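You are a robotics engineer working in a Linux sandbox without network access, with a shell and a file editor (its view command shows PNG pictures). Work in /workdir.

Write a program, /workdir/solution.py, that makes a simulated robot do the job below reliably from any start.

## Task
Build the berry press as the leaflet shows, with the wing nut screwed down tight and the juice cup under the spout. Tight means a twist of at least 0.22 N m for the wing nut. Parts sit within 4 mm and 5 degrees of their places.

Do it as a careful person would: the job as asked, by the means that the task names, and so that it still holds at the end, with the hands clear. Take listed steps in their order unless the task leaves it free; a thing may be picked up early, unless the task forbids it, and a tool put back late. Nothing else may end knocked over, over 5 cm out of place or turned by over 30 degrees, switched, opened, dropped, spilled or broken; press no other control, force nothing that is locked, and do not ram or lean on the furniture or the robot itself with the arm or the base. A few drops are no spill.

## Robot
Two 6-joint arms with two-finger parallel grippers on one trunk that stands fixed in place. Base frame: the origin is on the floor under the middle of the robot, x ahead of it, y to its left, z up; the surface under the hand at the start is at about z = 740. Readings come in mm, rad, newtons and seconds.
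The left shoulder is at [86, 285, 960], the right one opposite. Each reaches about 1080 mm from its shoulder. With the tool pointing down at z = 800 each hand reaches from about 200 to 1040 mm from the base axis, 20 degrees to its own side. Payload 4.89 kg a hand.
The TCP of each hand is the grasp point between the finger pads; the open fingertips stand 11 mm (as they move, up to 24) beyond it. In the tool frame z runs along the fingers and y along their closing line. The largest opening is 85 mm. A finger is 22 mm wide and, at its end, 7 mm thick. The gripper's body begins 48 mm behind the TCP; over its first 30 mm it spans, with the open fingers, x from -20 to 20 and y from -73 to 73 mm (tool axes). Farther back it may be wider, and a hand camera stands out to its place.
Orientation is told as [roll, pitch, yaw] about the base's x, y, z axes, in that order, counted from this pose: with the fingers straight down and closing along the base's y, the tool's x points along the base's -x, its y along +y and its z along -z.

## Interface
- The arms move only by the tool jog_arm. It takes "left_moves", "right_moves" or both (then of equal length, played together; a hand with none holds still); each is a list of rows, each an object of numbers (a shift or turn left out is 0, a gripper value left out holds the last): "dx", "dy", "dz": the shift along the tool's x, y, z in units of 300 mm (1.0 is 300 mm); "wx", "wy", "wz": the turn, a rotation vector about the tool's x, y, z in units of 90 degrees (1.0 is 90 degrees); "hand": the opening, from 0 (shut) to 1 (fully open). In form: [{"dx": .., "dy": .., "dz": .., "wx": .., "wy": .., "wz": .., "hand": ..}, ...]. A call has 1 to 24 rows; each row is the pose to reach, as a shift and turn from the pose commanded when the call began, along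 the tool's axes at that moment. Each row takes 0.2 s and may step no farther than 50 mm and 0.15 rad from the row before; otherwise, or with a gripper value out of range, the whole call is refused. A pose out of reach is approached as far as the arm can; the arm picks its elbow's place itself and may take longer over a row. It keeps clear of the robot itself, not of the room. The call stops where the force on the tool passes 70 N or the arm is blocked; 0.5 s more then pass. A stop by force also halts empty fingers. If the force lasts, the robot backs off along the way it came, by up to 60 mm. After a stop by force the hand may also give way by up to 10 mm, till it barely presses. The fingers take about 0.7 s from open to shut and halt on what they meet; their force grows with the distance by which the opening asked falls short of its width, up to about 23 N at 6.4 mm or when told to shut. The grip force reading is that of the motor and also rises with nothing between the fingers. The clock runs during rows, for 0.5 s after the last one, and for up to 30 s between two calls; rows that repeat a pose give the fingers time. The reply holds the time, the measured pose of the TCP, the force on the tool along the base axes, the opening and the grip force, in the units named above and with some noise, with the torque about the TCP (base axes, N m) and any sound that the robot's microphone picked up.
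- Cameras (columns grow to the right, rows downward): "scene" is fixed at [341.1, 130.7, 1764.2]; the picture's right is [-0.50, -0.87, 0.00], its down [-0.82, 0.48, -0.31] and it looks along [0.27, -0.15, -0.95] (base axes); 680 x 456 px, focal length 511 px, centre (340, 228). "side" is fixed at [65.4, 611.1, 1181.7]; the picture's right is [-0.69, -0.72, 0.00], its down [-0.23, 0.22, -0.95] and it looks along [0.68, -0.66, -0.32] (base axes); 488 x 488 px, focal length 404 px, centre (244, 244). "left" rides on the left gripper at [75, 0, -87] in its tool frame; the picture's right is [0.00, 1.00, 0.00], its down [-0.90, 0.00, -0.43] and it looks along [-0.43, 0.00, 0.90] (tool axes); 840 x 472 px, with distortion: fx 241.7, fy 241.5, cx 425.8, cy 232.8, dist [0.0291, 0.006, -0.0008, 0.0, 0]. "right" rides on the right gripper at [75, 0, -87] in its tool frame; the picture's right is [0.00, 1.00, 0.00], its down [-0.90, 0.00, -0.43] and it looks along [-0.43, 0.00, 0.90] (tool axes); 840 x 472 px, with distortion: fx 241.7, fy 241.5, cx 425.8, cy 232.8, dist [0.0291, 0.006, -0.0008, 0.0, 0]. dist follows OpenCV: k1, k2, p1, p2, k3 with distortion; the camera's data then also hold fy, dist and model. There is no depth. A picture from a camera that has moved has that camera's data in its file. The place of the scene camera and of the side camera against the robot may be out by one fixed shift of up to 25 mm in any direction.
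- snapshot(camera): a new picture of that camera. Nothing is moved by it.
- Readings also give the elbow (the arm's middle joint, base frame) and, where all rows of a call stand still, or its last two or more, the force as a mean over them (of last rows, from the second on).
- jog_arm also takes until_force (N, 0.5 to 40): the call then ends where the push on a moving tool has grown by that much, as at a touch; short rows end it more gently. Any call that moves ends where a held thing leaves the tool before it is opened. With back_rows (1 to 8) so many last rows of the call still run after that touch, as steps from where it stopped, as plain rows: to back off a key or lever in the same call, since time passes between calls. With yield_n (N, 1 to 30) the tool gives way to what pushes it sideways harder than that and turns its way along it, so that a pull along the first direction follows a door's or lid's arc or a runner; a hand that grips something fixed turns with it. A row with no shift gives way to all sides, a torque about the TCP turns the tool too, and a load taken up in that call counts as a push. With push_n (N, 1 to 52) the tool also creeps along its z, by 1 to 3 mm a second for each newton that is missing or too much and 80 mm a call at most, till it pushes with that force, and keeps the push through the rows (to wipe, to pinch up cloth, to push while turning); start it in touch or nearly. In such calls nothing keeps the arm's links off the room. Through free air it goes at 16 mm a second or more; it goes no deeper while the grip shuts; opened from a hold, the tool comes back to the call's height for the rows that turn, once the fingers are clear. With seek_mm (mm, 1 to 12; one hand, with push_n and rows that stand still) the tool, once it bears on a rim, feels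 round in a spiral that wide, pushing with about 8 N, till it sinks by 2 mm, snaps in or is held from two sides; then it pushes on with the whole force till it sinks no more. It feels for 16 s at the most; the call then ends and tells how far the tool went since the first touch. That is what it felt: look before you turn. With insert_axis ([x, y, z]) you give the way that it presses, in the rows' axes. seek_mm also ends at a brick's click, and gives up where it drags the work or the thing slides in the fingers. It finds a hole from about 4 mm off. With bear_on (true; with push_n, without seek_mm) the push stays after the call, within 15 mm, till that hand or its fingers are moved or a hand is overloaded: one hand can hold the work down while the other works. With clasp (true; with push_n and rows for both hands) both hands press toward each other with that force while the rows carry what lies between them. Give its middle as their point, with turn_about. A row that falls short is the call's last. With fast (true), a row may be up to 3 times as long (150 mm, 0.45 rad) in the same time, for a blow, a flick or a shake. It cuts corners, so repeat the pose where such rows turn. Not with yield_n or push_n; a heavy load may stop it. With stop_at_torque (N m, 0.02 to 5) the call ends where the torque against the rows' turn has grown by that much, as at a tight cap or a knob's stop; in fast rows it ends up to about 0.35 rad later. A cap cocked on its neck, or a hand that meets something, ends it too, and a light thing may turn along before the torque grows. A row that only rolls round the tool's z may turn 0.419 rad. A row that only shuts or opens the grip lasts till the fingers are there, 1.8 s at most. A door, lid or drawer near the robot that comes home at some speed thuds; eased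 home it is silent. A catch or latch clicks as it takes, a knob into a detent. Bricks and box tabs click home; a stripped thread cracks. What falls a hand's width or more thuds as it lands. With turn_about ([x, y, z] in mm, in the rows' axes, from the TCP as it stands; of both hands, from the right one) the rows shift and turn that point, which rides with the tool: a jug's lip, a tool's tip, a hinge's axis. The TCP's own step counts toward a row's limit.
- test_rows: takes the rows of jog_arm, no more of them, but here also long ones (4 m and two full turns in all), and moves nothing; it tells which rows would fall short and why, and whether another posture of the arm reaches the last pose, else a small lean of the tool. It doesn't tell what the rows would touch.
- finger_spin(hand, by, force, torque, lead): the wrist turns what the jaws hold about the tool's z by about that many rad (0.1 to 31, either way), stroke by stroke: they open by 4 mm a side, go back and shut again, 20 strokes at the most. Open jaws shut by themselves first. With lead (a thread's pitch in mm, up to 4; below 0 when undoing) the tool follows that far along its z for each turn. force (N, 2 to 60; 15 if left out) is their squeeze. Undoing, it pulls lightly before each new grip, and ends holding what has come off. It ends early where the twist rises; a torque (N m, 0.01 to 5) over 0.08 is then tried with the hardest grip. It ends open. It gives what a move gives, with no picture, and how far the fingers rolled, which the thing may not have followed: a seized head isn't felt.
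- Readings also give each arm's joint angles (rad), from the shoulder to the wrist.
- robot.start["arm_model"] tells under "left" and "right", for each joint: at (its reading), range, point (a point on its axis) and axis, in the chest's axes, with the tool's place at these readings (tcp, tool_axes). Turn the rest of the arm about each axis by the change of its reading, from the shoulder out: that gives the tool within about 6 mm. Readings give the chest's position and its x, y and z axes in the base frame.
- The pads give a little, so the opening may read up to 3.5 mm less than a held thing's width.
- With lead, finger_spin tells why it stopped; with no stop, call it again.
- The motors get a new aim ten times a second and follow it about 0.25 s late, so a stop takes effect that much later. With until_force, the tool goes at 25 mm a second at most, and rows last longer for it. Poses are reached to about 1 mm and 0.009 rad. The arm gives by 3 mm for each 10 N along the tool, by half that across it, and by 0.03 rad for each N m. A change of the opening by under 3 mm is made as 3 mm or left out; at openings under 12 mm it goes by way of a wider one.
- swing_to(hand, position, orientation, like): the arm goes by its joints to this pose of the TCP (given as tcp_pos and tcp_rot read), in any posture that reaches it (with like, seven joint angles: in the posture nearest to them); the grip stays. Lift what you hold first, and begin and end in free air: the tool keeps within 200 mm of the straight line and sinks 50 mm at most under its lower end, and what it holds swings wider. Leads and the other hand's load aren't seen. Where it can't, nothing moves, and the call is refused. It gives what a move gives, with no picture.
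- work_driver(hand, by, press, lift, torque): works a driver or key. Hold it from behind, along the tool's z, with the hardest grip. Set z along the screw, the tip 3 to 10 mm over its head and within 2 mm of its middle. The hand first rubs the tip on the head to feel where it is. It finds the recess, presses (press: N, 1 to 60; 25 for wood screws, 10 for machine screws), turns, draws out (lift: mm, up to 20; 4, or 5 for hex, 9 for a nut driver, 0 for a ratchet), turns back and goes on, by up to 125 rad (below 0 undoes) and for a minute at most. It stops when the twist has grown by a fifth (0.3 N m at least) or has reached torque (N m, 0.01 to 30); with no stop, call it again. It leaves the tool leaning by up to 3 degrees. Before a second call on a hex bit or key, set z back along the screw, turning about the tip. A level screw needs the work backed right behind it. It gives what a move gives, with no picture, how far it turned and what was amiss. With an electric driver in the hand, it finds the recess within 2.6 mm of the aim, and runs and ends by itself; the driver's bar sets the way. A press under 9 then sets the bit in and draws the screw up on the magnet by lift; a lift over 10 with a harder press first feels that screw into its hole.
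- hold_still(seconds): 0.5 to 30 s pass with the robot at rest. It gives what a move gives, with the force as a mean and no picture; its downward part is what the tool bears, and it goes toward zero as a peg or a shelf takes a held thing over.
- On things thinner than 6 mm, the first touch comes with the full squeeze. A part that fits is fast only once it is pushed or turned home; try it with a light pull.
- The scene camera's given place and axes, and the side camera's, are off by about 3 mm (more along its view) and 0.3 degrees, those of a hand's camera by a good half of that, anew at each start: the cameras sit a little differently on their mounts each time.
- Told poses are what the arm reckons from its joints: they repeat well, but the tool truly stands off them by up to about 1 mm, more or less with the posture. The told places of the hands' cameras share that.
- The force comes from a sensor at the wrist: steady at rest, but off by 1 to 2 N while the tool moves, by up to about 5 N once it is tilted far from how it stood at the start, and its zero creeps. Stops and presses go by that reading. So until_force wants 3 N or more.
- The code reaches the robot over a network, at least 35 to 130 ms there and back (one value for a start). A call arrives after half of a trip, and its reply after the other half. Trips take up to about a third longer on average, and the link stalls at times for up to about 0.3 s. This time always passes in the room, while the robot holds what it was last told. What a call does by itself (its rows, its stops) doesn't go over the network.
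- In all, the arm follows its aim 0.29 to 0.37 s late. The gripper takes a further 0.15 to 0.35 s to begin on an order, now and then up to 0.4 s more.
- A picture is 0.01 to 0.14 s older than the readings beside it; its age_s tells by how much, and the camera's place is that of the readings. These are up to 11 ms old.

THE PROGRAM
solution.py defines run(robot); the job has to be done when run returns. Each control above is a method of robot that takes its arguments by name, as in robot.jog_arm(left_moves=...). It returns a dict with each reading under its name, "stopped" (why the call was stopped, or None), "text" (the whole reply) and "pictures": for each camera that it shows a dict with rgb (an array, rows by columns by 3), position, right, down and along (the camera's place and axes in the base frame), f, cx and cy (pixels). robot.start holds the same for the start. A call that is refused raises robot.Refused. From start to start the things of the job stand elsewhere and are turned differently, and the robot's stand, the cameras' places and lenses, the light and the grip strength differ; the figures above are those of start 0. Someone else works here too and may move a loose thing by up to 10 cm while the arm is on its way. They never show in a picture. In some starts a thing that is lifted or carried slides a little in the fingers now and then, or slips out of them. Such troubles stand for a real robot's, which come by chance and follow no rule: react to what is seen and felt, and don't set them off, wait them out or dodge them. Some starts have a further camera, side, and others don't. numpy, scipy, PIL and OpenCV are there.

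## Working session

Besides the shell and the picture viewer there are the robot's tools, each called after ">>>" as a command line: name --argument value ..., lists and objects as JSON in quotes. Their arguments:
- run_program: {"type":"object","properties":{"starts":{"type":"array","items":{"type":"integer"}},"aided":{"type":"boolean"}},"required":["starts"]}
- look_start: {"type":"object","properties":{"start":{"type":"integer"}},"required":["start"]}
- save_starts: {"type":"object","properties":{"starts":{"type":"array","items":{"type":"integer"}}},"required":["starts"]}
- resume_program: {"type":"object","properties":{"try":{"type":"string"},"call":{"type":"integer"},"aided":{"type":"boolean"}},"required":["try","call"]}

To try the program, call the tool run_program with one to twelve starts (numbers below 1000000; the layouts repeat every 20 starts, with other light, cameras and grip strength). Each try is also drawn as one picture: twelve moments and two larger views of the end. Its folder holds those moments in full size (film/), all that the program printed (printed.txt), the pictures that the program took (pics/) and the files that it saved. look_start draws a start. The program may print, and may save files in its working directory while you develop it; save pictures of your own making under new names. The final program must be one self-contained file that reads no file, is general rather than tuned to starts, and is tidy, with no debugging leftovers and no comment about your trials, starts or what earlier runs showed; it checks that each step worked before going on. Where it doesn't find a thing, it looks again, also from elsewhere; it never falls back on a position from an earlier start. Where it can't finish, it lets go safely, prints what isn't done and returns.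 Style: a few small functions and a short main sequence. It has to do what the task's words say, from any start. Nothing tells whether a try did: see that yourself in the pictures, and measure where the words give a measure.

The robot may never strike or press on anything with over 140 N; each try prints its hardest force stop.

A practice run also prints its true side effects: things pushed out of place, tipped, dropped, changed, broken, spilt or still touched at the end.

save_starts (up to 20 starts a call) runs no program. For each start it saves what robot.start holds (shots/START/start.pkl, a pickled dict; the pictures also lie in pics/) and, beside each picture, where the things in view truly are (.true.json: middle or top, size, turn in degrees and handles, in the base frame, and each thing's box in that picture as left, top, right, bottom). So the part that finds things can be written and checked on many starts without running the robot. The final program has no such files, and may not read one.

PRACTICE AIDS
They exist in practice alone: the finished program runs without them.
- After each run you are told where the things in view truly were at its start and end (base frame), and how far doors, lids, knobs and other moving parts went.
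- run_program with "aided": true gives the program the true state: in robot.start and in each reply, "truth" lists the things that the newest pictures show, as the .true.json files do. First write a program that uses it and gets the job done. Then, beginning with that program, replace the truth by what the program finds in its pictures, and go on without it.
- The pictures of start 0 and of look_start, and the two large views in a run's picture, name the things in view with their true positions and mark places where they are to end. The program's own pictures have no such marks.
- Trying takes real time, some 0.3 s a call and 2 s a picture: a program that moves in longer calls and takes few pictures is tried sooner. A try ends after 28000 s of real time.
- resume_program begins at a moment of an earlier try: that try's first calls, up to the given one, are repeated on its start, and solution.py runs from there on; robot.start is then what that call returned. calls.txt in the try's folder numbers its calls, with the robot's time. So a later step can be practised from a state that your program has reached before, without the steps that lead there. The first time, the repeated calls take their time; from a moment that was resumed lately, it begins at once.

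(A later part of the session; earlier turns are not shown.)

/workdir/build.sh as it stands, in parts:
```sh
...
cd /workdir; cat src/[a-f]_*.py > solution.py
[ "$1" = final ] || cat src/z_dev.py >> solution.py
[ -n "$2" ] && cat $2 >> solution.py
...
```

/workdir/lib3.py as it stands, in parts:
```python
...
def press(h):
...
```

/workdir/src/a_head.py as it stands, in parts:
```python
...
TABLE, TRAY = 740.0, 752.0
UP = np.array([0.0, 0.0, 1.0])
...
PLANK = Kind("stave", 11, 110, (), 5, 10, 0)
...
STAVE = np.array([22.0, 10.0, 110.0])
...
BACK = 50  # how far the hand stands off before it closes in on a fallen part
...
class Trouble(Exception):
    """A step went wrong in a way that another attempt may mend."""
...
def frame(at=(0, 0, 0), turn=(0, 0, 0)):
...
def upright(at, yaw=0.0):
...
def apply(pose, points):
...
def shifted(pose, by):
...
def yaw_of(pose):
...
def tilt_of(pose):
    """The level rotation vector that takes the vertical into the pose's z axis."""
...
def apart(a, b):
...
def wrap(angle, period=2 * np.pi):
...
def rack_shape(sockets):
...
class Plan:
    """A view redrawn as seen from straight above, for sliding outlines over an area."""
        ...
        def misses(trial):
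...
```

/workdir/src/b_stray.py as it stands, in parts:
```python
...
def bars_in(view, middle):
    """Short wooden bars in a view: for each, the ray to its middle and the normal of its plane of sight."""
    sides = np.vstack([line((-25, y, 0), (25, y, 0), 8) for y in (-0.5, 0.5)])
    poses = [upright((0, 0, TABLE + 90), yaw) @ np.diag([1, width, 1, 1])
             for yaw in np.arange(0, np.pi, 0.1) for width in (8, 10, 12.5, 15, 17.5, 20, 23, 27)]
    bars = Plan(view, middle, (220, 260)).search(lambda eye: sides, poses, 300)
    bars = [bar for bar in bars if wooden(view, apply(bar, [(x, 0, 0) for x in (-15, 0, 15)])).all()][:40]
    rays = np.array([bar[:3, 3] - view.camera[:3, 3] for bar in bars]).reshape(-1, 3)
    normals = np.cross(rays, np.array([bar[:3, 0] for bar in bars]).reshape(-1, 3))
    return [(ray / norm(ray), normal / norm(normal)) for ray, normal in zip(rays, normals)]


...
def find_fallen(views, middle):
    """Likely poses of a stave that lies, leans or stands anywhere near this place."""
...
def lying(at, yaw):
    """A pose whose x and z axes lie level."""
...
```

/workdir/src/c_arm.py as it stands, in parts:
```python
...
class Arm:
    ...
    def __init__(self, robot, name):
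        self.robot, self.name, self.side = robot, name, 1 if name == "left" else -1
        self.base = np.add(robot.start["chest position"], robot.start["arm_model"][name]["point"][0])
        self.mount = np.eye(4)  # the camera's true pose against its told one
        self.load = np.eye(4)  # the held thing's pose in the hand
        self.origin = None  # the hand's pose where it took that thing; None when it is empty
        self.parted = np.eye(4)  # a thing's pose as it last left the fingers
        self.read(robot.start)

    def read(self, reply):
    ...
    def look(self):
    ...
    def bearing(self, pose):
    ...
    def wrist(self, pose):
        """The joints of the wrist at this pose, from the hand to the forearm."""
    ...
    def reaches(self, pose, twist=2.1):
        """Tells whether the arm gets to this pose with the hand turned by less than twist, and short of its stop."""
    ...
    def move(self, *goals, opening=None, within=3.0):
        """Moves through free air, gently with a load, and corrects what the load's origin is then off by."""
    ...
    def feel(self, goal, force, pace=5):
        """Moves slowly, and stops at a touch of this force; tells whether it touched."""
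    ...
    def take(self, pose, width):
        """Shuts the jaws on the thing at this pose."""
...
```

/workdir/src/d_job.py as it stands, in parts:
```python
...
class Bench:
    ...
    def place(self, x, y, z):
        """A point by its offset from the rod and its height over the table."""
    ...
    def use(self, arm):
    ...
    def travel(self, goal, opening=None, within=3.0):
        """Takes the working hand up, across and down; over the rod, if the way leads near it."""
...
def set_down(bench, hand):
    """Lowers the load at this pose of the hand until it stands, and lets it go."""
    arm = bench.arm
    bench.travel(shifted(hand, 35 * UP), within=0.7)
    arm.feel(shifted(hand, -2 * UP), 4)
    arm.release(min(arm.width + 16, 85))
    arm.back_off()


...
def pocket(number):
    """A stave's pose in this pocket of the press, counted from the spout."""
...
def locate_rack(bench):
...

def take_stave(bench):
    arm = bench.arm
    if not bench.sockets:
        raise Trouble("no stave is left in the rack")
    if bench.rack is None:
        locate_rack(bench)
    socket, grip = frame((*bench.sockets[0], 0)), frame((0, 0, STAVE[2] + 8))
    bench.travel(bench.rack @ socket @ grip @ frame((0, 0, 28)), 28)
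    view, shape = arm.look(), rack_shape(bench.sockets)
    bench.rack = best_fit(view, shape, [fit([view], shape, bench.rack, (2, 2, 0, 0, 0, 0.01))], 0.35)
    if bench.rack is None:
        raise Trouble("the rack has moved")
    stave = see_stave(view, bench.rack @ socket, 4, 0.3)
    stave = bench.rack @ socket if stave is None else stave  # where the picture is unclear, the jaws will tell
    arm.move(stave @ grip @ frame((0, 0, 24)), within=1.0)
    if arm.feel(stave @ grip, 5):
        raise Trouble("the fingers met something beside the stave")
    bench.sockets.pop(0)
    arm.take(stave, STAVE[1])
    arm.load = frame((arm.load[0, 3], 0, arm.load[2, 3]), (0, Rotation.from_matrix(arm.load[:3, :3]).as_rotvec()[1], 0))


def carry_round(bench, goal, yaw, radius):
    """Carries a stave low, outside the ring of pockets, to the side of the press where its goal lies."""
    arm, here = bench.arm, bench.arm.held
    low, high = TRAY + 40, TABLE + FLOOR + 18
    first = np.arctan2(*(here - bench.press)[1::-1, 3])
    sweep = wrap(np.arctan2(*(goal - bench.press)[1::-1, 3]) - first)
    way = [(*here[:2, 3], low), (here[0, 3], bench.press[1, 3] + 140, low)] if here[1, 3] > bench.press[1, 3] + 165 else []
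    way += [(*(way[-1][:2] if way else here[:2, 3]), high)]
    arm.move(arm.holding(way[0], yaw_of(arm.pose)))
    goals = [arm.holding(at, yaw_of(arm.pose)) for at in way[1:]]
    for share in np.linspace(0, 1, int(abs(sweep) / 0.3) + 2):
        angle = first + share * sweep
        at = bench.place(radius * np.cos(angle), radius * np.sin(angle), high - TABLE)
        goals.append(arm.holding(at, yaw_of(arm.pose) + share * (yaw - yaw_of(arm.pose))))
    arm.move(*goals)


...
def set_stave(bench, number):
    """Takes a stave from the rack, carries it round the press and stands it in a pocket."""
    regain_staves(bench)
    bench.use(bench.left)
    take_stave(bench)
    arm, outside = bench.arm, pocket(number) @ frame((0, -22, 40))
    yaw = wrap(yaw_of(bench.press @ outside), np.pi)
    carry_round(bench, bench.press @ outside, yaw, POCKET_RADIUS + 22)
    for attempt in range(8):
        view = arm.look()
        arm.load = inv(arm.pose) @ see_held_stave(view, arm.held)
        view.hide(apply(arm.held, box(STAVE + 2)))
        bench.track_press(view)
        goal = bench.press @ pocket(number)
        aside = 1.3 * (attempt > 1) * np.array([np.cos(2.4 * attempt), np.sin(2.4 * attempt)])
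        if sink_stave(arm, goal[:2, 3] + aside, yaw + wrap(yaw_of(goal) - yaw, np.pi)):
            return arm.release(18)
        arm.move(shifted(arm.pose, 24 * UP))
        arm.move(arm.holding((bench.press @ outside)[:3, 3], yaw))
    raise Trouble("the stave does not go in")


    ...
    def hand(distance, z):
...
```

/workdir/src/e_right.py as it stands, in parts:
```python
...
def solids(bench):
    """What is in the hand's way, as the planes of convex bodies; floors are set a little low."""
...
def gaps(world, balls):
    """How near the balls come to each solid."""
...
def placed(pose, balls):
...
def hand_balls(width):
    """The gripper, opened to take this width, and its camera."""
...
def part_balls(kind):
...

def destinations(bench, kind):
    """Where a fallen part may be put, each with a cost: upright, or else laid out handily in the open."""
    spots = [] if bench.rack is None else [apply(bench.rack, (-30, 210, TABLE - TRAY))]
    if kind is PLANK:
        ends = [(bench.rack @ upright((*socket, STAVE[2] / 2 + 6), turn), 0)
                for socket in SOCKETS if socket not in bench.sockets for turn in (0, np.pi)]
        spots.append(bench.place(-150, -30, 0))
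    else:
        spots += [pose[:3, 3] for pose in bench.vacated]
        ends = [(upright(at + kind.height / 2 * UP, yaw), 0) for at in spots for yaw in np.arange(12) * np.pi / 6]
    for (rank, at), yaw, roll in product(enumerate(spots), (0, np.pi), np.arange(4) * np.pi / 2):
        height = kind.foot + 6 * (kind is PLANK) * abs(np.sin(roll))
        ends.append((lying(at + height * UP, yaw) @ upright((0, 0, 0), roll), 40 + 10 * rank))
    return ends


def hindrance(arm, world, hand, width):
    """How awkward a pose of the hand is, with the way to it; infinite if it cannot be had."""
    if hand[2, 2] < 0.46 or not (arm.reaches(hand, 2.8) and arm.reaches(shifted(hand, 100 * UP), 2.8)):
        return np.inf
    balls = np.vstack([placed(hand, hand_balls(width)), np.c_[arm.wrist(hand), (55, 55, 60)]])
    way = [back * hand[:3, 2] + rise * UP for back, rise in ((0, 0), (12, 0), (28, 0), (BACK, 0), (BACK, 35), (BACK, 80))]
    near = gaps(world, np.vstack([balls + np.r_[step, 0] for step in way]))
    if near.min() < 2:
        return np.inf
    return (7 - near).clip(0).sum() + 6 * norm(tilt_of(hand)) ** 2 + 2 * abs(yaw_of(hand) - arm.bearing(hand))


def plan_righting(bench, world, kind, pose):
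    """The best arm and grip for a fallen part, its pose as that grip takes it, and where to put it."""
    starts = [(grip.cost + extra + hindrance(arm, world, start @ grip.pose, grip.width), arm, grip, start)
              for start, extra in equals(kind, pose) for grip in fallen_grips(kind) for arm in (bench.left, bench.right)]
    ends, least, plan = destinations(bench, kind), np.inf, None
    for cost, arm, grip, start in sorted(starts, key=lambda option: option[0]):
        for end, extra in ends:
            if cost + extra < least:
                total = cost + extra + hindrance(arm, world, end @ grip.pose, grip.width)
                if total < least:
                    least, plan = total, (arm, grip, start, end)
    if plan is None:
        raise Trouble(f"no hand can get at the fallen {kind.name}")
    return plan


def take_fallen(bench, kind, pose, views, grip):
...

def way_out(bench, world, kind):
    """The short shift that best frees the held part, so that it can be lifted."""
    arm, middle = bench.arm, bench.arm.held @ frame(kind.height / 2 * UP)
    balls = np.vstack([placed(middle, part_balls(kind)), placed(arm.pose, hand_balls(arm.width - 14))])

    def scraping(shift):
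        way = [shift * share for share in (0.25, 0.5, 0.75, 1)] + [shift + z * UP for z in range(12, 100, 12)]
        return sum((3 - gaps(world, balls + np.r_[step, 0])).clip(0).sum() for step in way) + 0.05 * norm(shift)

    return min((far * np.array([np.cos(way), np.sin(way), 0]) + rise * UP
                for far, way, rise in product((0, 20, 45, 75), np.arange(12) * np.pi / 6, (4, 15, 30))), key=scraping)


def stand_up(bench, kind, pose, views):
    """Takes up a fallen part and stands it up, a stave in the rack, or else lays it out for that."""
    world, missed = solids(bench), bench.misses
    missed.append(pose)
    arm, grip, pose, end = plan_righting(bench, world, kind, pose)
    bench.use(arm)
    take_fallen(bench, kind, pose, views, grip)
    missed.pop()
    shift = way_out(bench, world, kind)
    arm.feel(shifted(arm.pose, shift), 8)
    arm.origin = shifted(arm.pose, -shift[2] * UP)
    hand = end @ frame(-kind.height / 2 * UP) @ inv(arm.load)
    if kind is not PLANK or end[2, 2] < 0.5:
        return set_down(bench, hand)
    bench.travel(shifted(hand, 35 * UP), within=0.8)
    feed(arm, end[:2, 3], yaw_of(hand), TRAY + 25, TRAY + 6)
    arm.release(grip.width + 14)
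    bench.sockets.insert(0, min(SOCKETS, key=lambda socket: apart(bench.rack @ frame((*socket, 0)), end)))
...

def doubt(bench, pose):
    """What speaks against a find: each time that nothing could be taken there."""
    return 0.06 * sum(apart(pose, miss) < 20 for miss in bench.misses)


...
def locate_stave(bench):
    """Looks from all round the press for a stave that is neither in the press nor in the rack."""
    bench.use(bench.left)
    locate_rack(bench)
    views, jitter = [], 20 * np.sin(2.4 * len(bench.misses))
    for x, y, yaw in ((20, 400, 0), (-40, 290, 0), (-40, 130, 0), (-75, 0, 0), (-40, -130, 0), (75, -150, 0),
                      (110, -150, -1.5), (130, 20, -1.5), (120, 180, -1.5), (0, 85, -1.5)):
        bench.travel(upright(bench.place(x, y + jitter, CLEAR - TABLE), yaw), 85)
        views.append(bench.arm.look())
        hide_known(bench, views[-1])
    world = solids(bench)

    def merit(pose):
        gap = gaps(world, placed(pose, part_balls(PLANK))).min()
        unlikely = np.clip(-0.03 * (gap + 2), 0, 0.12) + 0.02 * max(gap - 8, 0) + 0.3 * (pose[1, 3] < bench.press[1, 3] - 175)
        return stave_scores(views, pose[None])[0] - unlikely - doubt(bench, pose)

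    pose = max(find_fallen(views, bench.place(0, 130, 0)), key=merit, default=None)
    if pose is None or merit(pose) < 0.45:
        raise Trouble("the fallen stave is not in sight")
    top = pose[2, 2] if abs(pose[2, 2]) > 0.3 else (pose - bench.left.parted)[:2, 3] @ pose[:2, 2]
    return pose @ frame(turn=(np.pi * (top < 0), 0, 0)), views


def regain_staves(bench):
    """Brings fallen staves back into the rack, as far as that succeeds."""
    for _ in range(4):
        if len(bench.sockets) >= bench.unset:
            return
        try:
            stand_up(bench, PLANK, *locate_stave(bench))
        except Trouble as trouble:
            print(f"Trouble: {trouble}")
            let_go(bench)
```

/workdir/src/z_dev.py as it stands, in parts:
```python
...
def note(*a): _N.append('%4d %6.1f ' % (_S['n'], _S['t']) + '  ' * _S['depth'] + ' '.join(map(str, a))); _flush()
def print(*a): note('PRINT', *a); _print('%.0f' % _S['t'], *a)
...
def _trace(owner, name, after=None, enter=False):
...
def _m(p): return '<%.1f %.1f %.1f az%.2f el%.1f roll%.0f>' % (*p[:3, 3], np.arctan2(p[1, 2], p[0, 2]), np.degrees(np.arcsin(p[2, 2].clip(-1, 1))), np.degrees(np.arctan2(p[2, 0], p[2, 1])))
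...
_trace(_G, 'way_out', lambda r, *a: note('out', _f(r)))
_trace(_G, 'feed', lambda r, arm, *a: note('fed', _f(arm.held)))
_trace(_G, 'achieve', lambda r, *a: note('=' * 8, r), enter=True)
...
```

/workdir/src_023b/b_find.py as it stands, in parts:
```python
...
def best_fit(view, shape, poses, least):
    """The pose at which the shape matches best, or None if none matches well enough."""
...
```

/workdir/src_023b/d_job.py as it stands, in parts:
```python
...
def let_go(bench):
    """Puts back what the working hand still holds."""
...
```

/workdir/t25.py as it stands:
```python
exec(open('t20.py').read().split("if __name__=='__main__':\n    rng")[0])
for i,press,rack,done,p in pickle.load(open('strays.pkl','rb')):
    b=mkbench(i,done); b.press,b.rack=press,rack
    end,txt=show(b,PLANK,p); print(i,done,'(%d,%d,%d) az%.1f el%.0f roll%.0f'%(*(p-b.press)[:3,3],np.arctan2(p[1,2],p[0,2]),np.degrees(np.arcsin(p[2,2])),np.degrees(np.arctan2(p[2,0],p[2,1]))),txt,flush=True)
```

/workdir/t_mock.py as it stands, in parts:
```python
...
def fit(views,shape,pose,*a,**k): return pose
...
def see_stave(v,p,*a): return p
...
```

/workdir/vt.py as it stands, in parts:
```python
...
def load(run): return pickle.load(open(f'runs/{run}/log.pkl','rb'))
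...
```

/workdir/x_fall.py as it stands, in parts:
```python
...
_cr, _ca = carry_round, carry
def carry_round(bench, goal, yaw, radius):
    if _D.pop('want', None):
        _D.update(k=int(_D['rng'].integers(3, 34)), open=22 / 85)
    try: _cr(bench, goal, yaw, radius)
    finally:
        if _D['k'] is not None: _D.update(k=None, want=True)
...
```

View /workdir/start0/pics/000_scene.png

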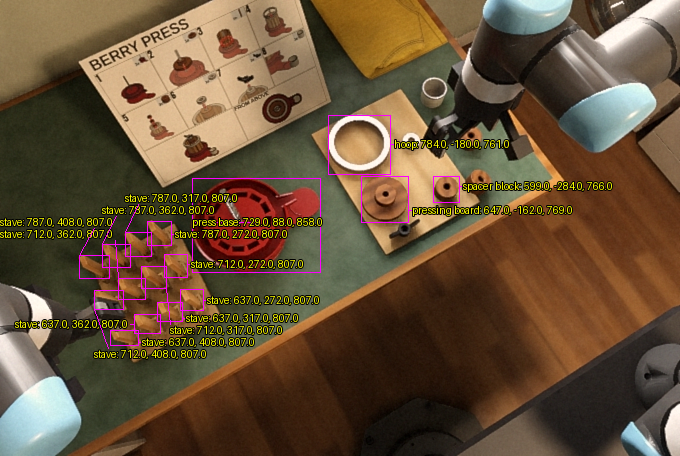

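```bash
cd /workdir; cp -r src src_024; python3 - <<'E'
import re
def sub(f,a,b):
    s=open(f).read(); assert s.count(a)==1,(f,a,s.count(a)); open(f,'w').write(s.replace(a,b))
d='src/d_job.py'
s=open(d).read()
i=s.index('def take_stave'); j=s.index('def carry_round')
s=s[:i]+'''def over_stave(pose, hover=28):
    return pose @ frame((0, 0, STAVE[2] + 8 + hover))


def racked_stave(bench):
    """Hovers over the next stave in the rack, and tells how it stands."""
    if not bench.sockets:
        raise Trouble("no stave is left in the rack")
    bench.use(bench.left)
    if bench.rack is None:
        locate_rack(bench)
    socket = frame((*bench.sockets[0], 0))
    bench.travel(over_stave(bench.rack @ socket), 28)
    view, shape = bench.arm.look(), rack_shape(bench.sockets)
    bench.rack = best_fit(view, shape, [fit([view], shape, bench.rack, (2, 2, 0, 0, 0, 0.01))], 0.35)
    if bench.rack is None:
        raise Trouble("the rack has moved")
    stave = see_stave(view, bench.rack @ socket, 4, 0.3)
    return bench.rack @ socket if stave is None else stave  # where the picture is unclear, the jaws will tell


def take_stave(bench, stave):
    arm = bench.arm
    arm.move(over_stave(stave, 24), within=1.0)
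    if arm.feel(over_stave(stave, 0), 5):
        raise Trouble("the fingers met something beside the stave")
    bench.sockets = [socket for socket in bench.sockets if apart(bench.rack @ frame((*socket, 0)), stave) > 15]
    arm.take(stave, STAVE[1])
    arm.load = frame((arm.load[0, 3], 0, arm.load[2, 3]), (0, Rotation.from_matrix(arm.load[:3, :3]).as_rotvec()[1], 0))


'''+s[j:]
open(d,'w').write(s)
sub(d,'''    way = [(*here[:2, 3], low), (here[0, 3], bench.press[1, 3] + 140, low)] if here[1, 3] > bench.press[1, 3] + 165 else []
    way += [(*(way[-1][:2] if way else here[:2, 3]), high)]
''','''    lane = (here - bench.press)[1, 3] - 140  # between the rack's rows
    exit = here[:2, 3] - lane * bench.rack[:2, 1] if lane > 25 else here[:2, 3]
    way = [(*here[:2, 3], low), (*exit, low), (*exit, high)] if lane > 25 else [(*exit, high)]
''')
sub(d,'''    regain_staves(bench)
    bench.use(bench.left)
    take_stave(bench)
''','''    stave = regain_stave(bench) if len(bench.sockets) < bench.unset else None
    take_stave(bench, racked_stave(bench) if stave is None else stave)
''')
sub(d,'''    """Takes a stave from the rack, carries it round the press and stands it in a pocket."""''','''    """Takes a stave, a fallen one first, carries it round the press and stands it in a pocket."""''')
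sub(d,"arm.feel(shifted(hand, -2 * UP), 4)","arm.feel(shifted(hand, -3 * UP), 4)")
e='src/e_right.py'
s=open(e).read()
i=s.index('def destinations'); j=s.index('def plan_righting')
s=s[:i]+'''def destinations(bench, kind):
    """Where a fallen part may be put, each with a cost: upright, or else laid out handily in the open."""
    spots = [] if bench.rack is None else [apply(bench.rack, (-37.5, 210, TABLE - TRAY))]
    spots += [] if kind is PLANK else [pose[:3, 3] for pose in bench.vacated]
    ends = [(upright(at + kind.height / 2 * UP, yaw), 0) for at in spots for yaw in np.arange(12) * np.pi / 6]
    spots += [bench.place(-150, -30, 0)] if kind is PLANK else []
    for (rank, at), yaw, roll in product(enumerate(spots), (0, np.pi), np.arange(4) * np.pi / 2):
        height = kind.foot + 6 * (kind is PLANK) * abs(np.sin(roll))
        ends.append((lying(at + height * UP, yaw) @ upright((0, 0, 0), roll), 40 + 10 * rank))
    return ends


def hindrance(arm, world, hand, width):
    """How awkward a pose of the hand is, with the way to it; infinite if it cannot be had.

    Only on the last stretch, where the hand feels its way, may it come close enough to graze something.
    """
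    if hand[2, 2] < 0.46 or not (arm.reaches(hand, 2.8) and arm.reaches(shifted(hand, 100 * UP), 2.8)):
        return np.inf
    balls = np.vstack([placed(hand, hand_balls(width)), np.c_[arm.wrist(hand), (55, 55, 60)]])
    way = [back * hand[:3, 2] + rise * UP for back, rise in ((0, 0), (12, 0), (28, 0), (BACK, 0), (BACK, 35), (BACK, 80))]
    last, first = (gaps(world, np.vstack([balls + np.r_[step, 0] for step in part])) for part in (way[:2], way[2:]))
    if last.min() < -2 or first.min() < 2:
        return np.inf
    crowded = (7 - np.minimum(first, last)).clip(0).sum() + 25 * (2 - last).clip(0).sum()
    return crowded + 6 * norm(tilt_of(hand)) ** 2 + 2 * abs(yaw_of(hand) - arm.bearing(hand))


'''+s[j:]
i=s.index('def way_out'); j=s.index('def doubt')
s=s[:i]+'''def way_out(bench, world, kind):
    """The short shift that best frees the held part, so that it can be lifted."""
    arm, middle = bench.arm, bench.arm.held @ frame(kind.height / 2 * UP)
    if abs(middle[2, 2]) > 0.85:
        return 30 * middle[:3, 2] * np.sign(middle[2, 2])
    balls = np.vstack([placed(middle, part_balls(kind)), placed(arm.pose, hand_balls(arm.width - 14))])

    def scraping(shift):
        way = [shift * far / norm(shift) for far in np.arange(4, norm(shift), 8)] + [shift + z * UP for z in range(4, 100, 8)]
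        return sum((2 - gaps(world, balls + np.r_[step, 0])).clip(0).sum() for step in way) + 0.1 * norm(shift)

    return min((far * np.array([np.cos(way), np.sin(way), 0]) + rise * UP
                for far, way, rise in product((0, 20, 45, 75), np.arange(12) * np.pi / 6, (4, 15, 30))), key=scraping)


def stand_up(bench, kind, pose, views):
    """Takes up a fallen part and stands it in the open, or else lays it out for that; tells how it was left."""
    world = solids(bench)
    bench.misses.append(pose)
    arm, grip, pose, end = plan_righting(bench, world, kind, pose)
    bench.use(arm)
    take_fallen(bench, kind, pose, views, grip)
    bench.misses.pop()
    arm.origin = end @ frame(-kind.height / 2 * UP) @ inv(arm.load)
    arm.feel(shifted(arm.pose, way_out(bench, world, kind)), 8)
    set_down(bench, arm.origin)
    return arm.parted


'''+s[j:]
i=s.index('def regain_staves')
s=s[:i]+'''def regain_stave(bench):
    """Stands a fallen stave up, hovers over it and tells how it stands; None if that does not succeed."""
    for _ in range(4):
        try:
            pose = stand_up(bench, PLANK, *locate_stave(bench))
            if pose[2, 2] > 0.5:
                bench.use(bench.left)
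                pose = upright((*pose[:2, 3], TABLE), wrap(yaw_of(pose), np.pi))
                bench.travel(over_stave(pose), 28)
                pose = see_stave(bench.arm.look(), pose, 8, 0.45)
                if pose is not None:
                    return pose
        except Trouble as trouble:
            print(f"Trouble: {trouble}")
            let_go(bench)
    return None


'''
open(e,'w').write(s)
sub(e,'''((20, 400, 0), (-40, 290, 0), (-40, 130, 0), (-75, 0, 0), (-40, -130, 0), (75, -150, 0),
                      (110, -150, -1.5), (130, 20, -1.5), (120, 180, -1.5), (0, 85, -1.5))''','''((70, 440, 0), (-70, 420, 0), (-40, 290, 0), (-40, 130, 0), (-75, 0, 0), (-40, -130, 0),
                      (75, -150, 0), (110, -150, -1.5), (130, 20, -1.5), (120, 180, -1.5), (0, 85, -1.5))''')
sub(e,"find_fallen(views, bench.place(0, 130, 0))","find_fallen(views, bench.place(0, 185, 0))")
sub('src/b_stray.py',"Plan(view, middle, (220, 260))","Plan(view, middle, (220, 320))")
sub('src/c_arm.py',"self.origin = None  # the hand's pose where it took that thing; None when it is empty","self.origin = None  # the hand's pose where that thing can be put back; None when it is empty")
sub('src/z_dev.py',"_trace(_G, 'feed'","_trace(_G, 'stand_up', lambda r, *a: note('left as', _m(r)))\n_trace(_G, 'feed'")
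sub('x_fall.py',"integers(3, 34)","integers(2, 14 + 2 * (12 - bench.unset))")
E
./build.sh; python3 t_mock.py 0 12 2>&1 | tail -5; python3 t25.py
```

```text
1659 solution.py
The press is built.
0 sim 834 calls 381 pics 107 cpu 2.0 (np.float64(12.5), "stack['washer', 202]")
The press is built.
12 sim 846 calls 383 pics 107 cpu 2.4 (np.float64(12.8), "stack['washer', 202]")
0 4 (82,56,18) az2.7 el11 roll180 l w22 slant -90 c9 tilt 11 yaw -0.5 -> lay (-54,424) yaw 1.6 out [17.0, 10.0, 15.0] 1s
0 4 (-113,31,11) az-2.3 el0 roll-89 l w10 slant 60 c2 tilt 30 yaw 0.8 -> UP (-54,424) yaw 0.5 out [0.0, 0.0, 4.0] 1s
0 4 (-172,23,13) az-0.8 el15 roll-2 l w22 slant -60 c2 tilt 16 yaw -0.8 -> UP (-54,424) yaw -0.0 out [0.0, 0.0, 4.0] 1s
1 0 (-28,118,55) az2.0 el90 roll162 l w22 slant 0 c0 tilt 0 yaw -1.5 -> UP (-77,437) yaw 0.5 out [-0.0, 0.0, 30.0] 1s
12 3 (43,95,54) az2.3 el90 roll109 l w22 slant 6 c0 tilt 6 yaw 1.1 -> UP (-35,445) yaw -0.0 out [-0.0, 0.0, 30.0] 1s
15 0 (37,154,36) az-2.9 el14 roll0 NONE
15 0 (56,196,75) az-2.5 el69 roll-96 l w22 slant -12 c10 tilt 23 yaw -1.1 -> UP (-53,417) yaw -0.0 out [-8.0, -6.0, 28.0] 1s
2 0 (-8,59,114) az-0.8 el58 roll-28 l w22 slant -30 c1 tilt 15 yaw -1.2 -> UP (-30,437) yaw -0.0 out [0.0, 0.0, 4.0] 1s
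3 0 (-70,48,86) az-1.9 el1 roll0 l w22 slant -54 c7 tilt 37 yaw 1.2 -> UP (-46,423) yaw -0.0 out [0.0, 0.0, 4.0] 1s
4 4 (-2,136,62) az-1.6 el27 roll-180 l w22 slant -60 c2 tilt 3 yaw -1.6 -> UP (-41,456) yaw -0.0 out [0.0, 0.0, 4.0] 1s
4 4 (37,138,23) az1.5 el11 roll89 l w10 slant 90 c9 tilt 11 yaw -1.6 -> lay (-41,456) yaw 1.6 out [-10.0, 17.0, 15.0] 1s
5 2 (104,137,54) az-0.5 el90 roll-60 l w10 slant 0 c0 tilt 0 yaw 0.0 -> UP (-15,460) yaw 0.0 out [0.0, -0.0, 30.0] 1s
5 2 (-104,135,11) az-3.1 el0 roll-92 l w10 slant 54 c7 tilt 36 yaw 0.0 -> UP (-15,460) yaw 0.0 out [0.0, 0.0, 4.0] 1s
6 1 (-18,75,117) az-1.3 el89 roll5 l w22 slant 0 c0 tilt 1 yaw -1.2 -> UP (-77,451) yaw 0.5 out [0.0, -0.0, 30.0] 2s
6 1 (-109,144,37) az1.6 el28 roll-176 l w22 slant 60 c2 tilt 4 yaw -1.6 -> UP (-77,451) yaw 0.5 out [0.0, 0.0, 4.0] 1s
7 4 (15,123,32) az1.8 el26 roll-95 l w10 slant 60 c2 tilt 6 yaw -1.4 -> UP (-38,438) yaw 1.0 out [10.0, 17.0, 30.0] 1s
7 4 (131,40,9) az-2.4 el4 roll-180 l w22 slant -90 c9 tilt 4 yaw -2.4 -> lay (-38,438) yaw 1.6 out [10.0, 17.0, 15.0] 1s
8 3 (-46,111,12) az1.1 el7 roll0 l w22 slant -66 c17 tilt 17 yaw 1.1 -> lay (-37,436) yaw 1.6 out [0.0, 20.0, 30.0] 1s
9 2 (100,183,86) az1.3 el62 roll-140 l w22 slant 0 c0 tilt 28 yaw -1.1 -> UP (-15,440) yaw -0.0 out [3.0, 14.0, 26.0] 1s
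9 2 (9,145,54) az-1.8 el24 roll0 l w22 slant -60 c2 tilt 6 yaw -1.8 -> UP (-15,440) yaw -0.0 out [0.0, 0.0, 4.0] 1s
```

```bash
cd /workdir; sed -i 's/    exit = here/    gate = here/; s/(\*exit, /(*gate, /g' src/d_job.py; grep -n "gate" src/d_job.py; cp x_fall.py x1.py; echo "_STAVES, _DROPS, _ROUND, ATTEMPTS = 3, (0,1,2), False, 2" >> x1.py; ./build.sh dev x1.py
```

```text
390:    gate = here[:2, 3] - lane * bench.rack[:2, 1] if lane > 25 else here[:2, 3]
391:    way = [(*here[:2, 3], low), (*gate, low), (*gate, high)] if lane > 25 else [(*gate, high)]
1716 solution.py
```

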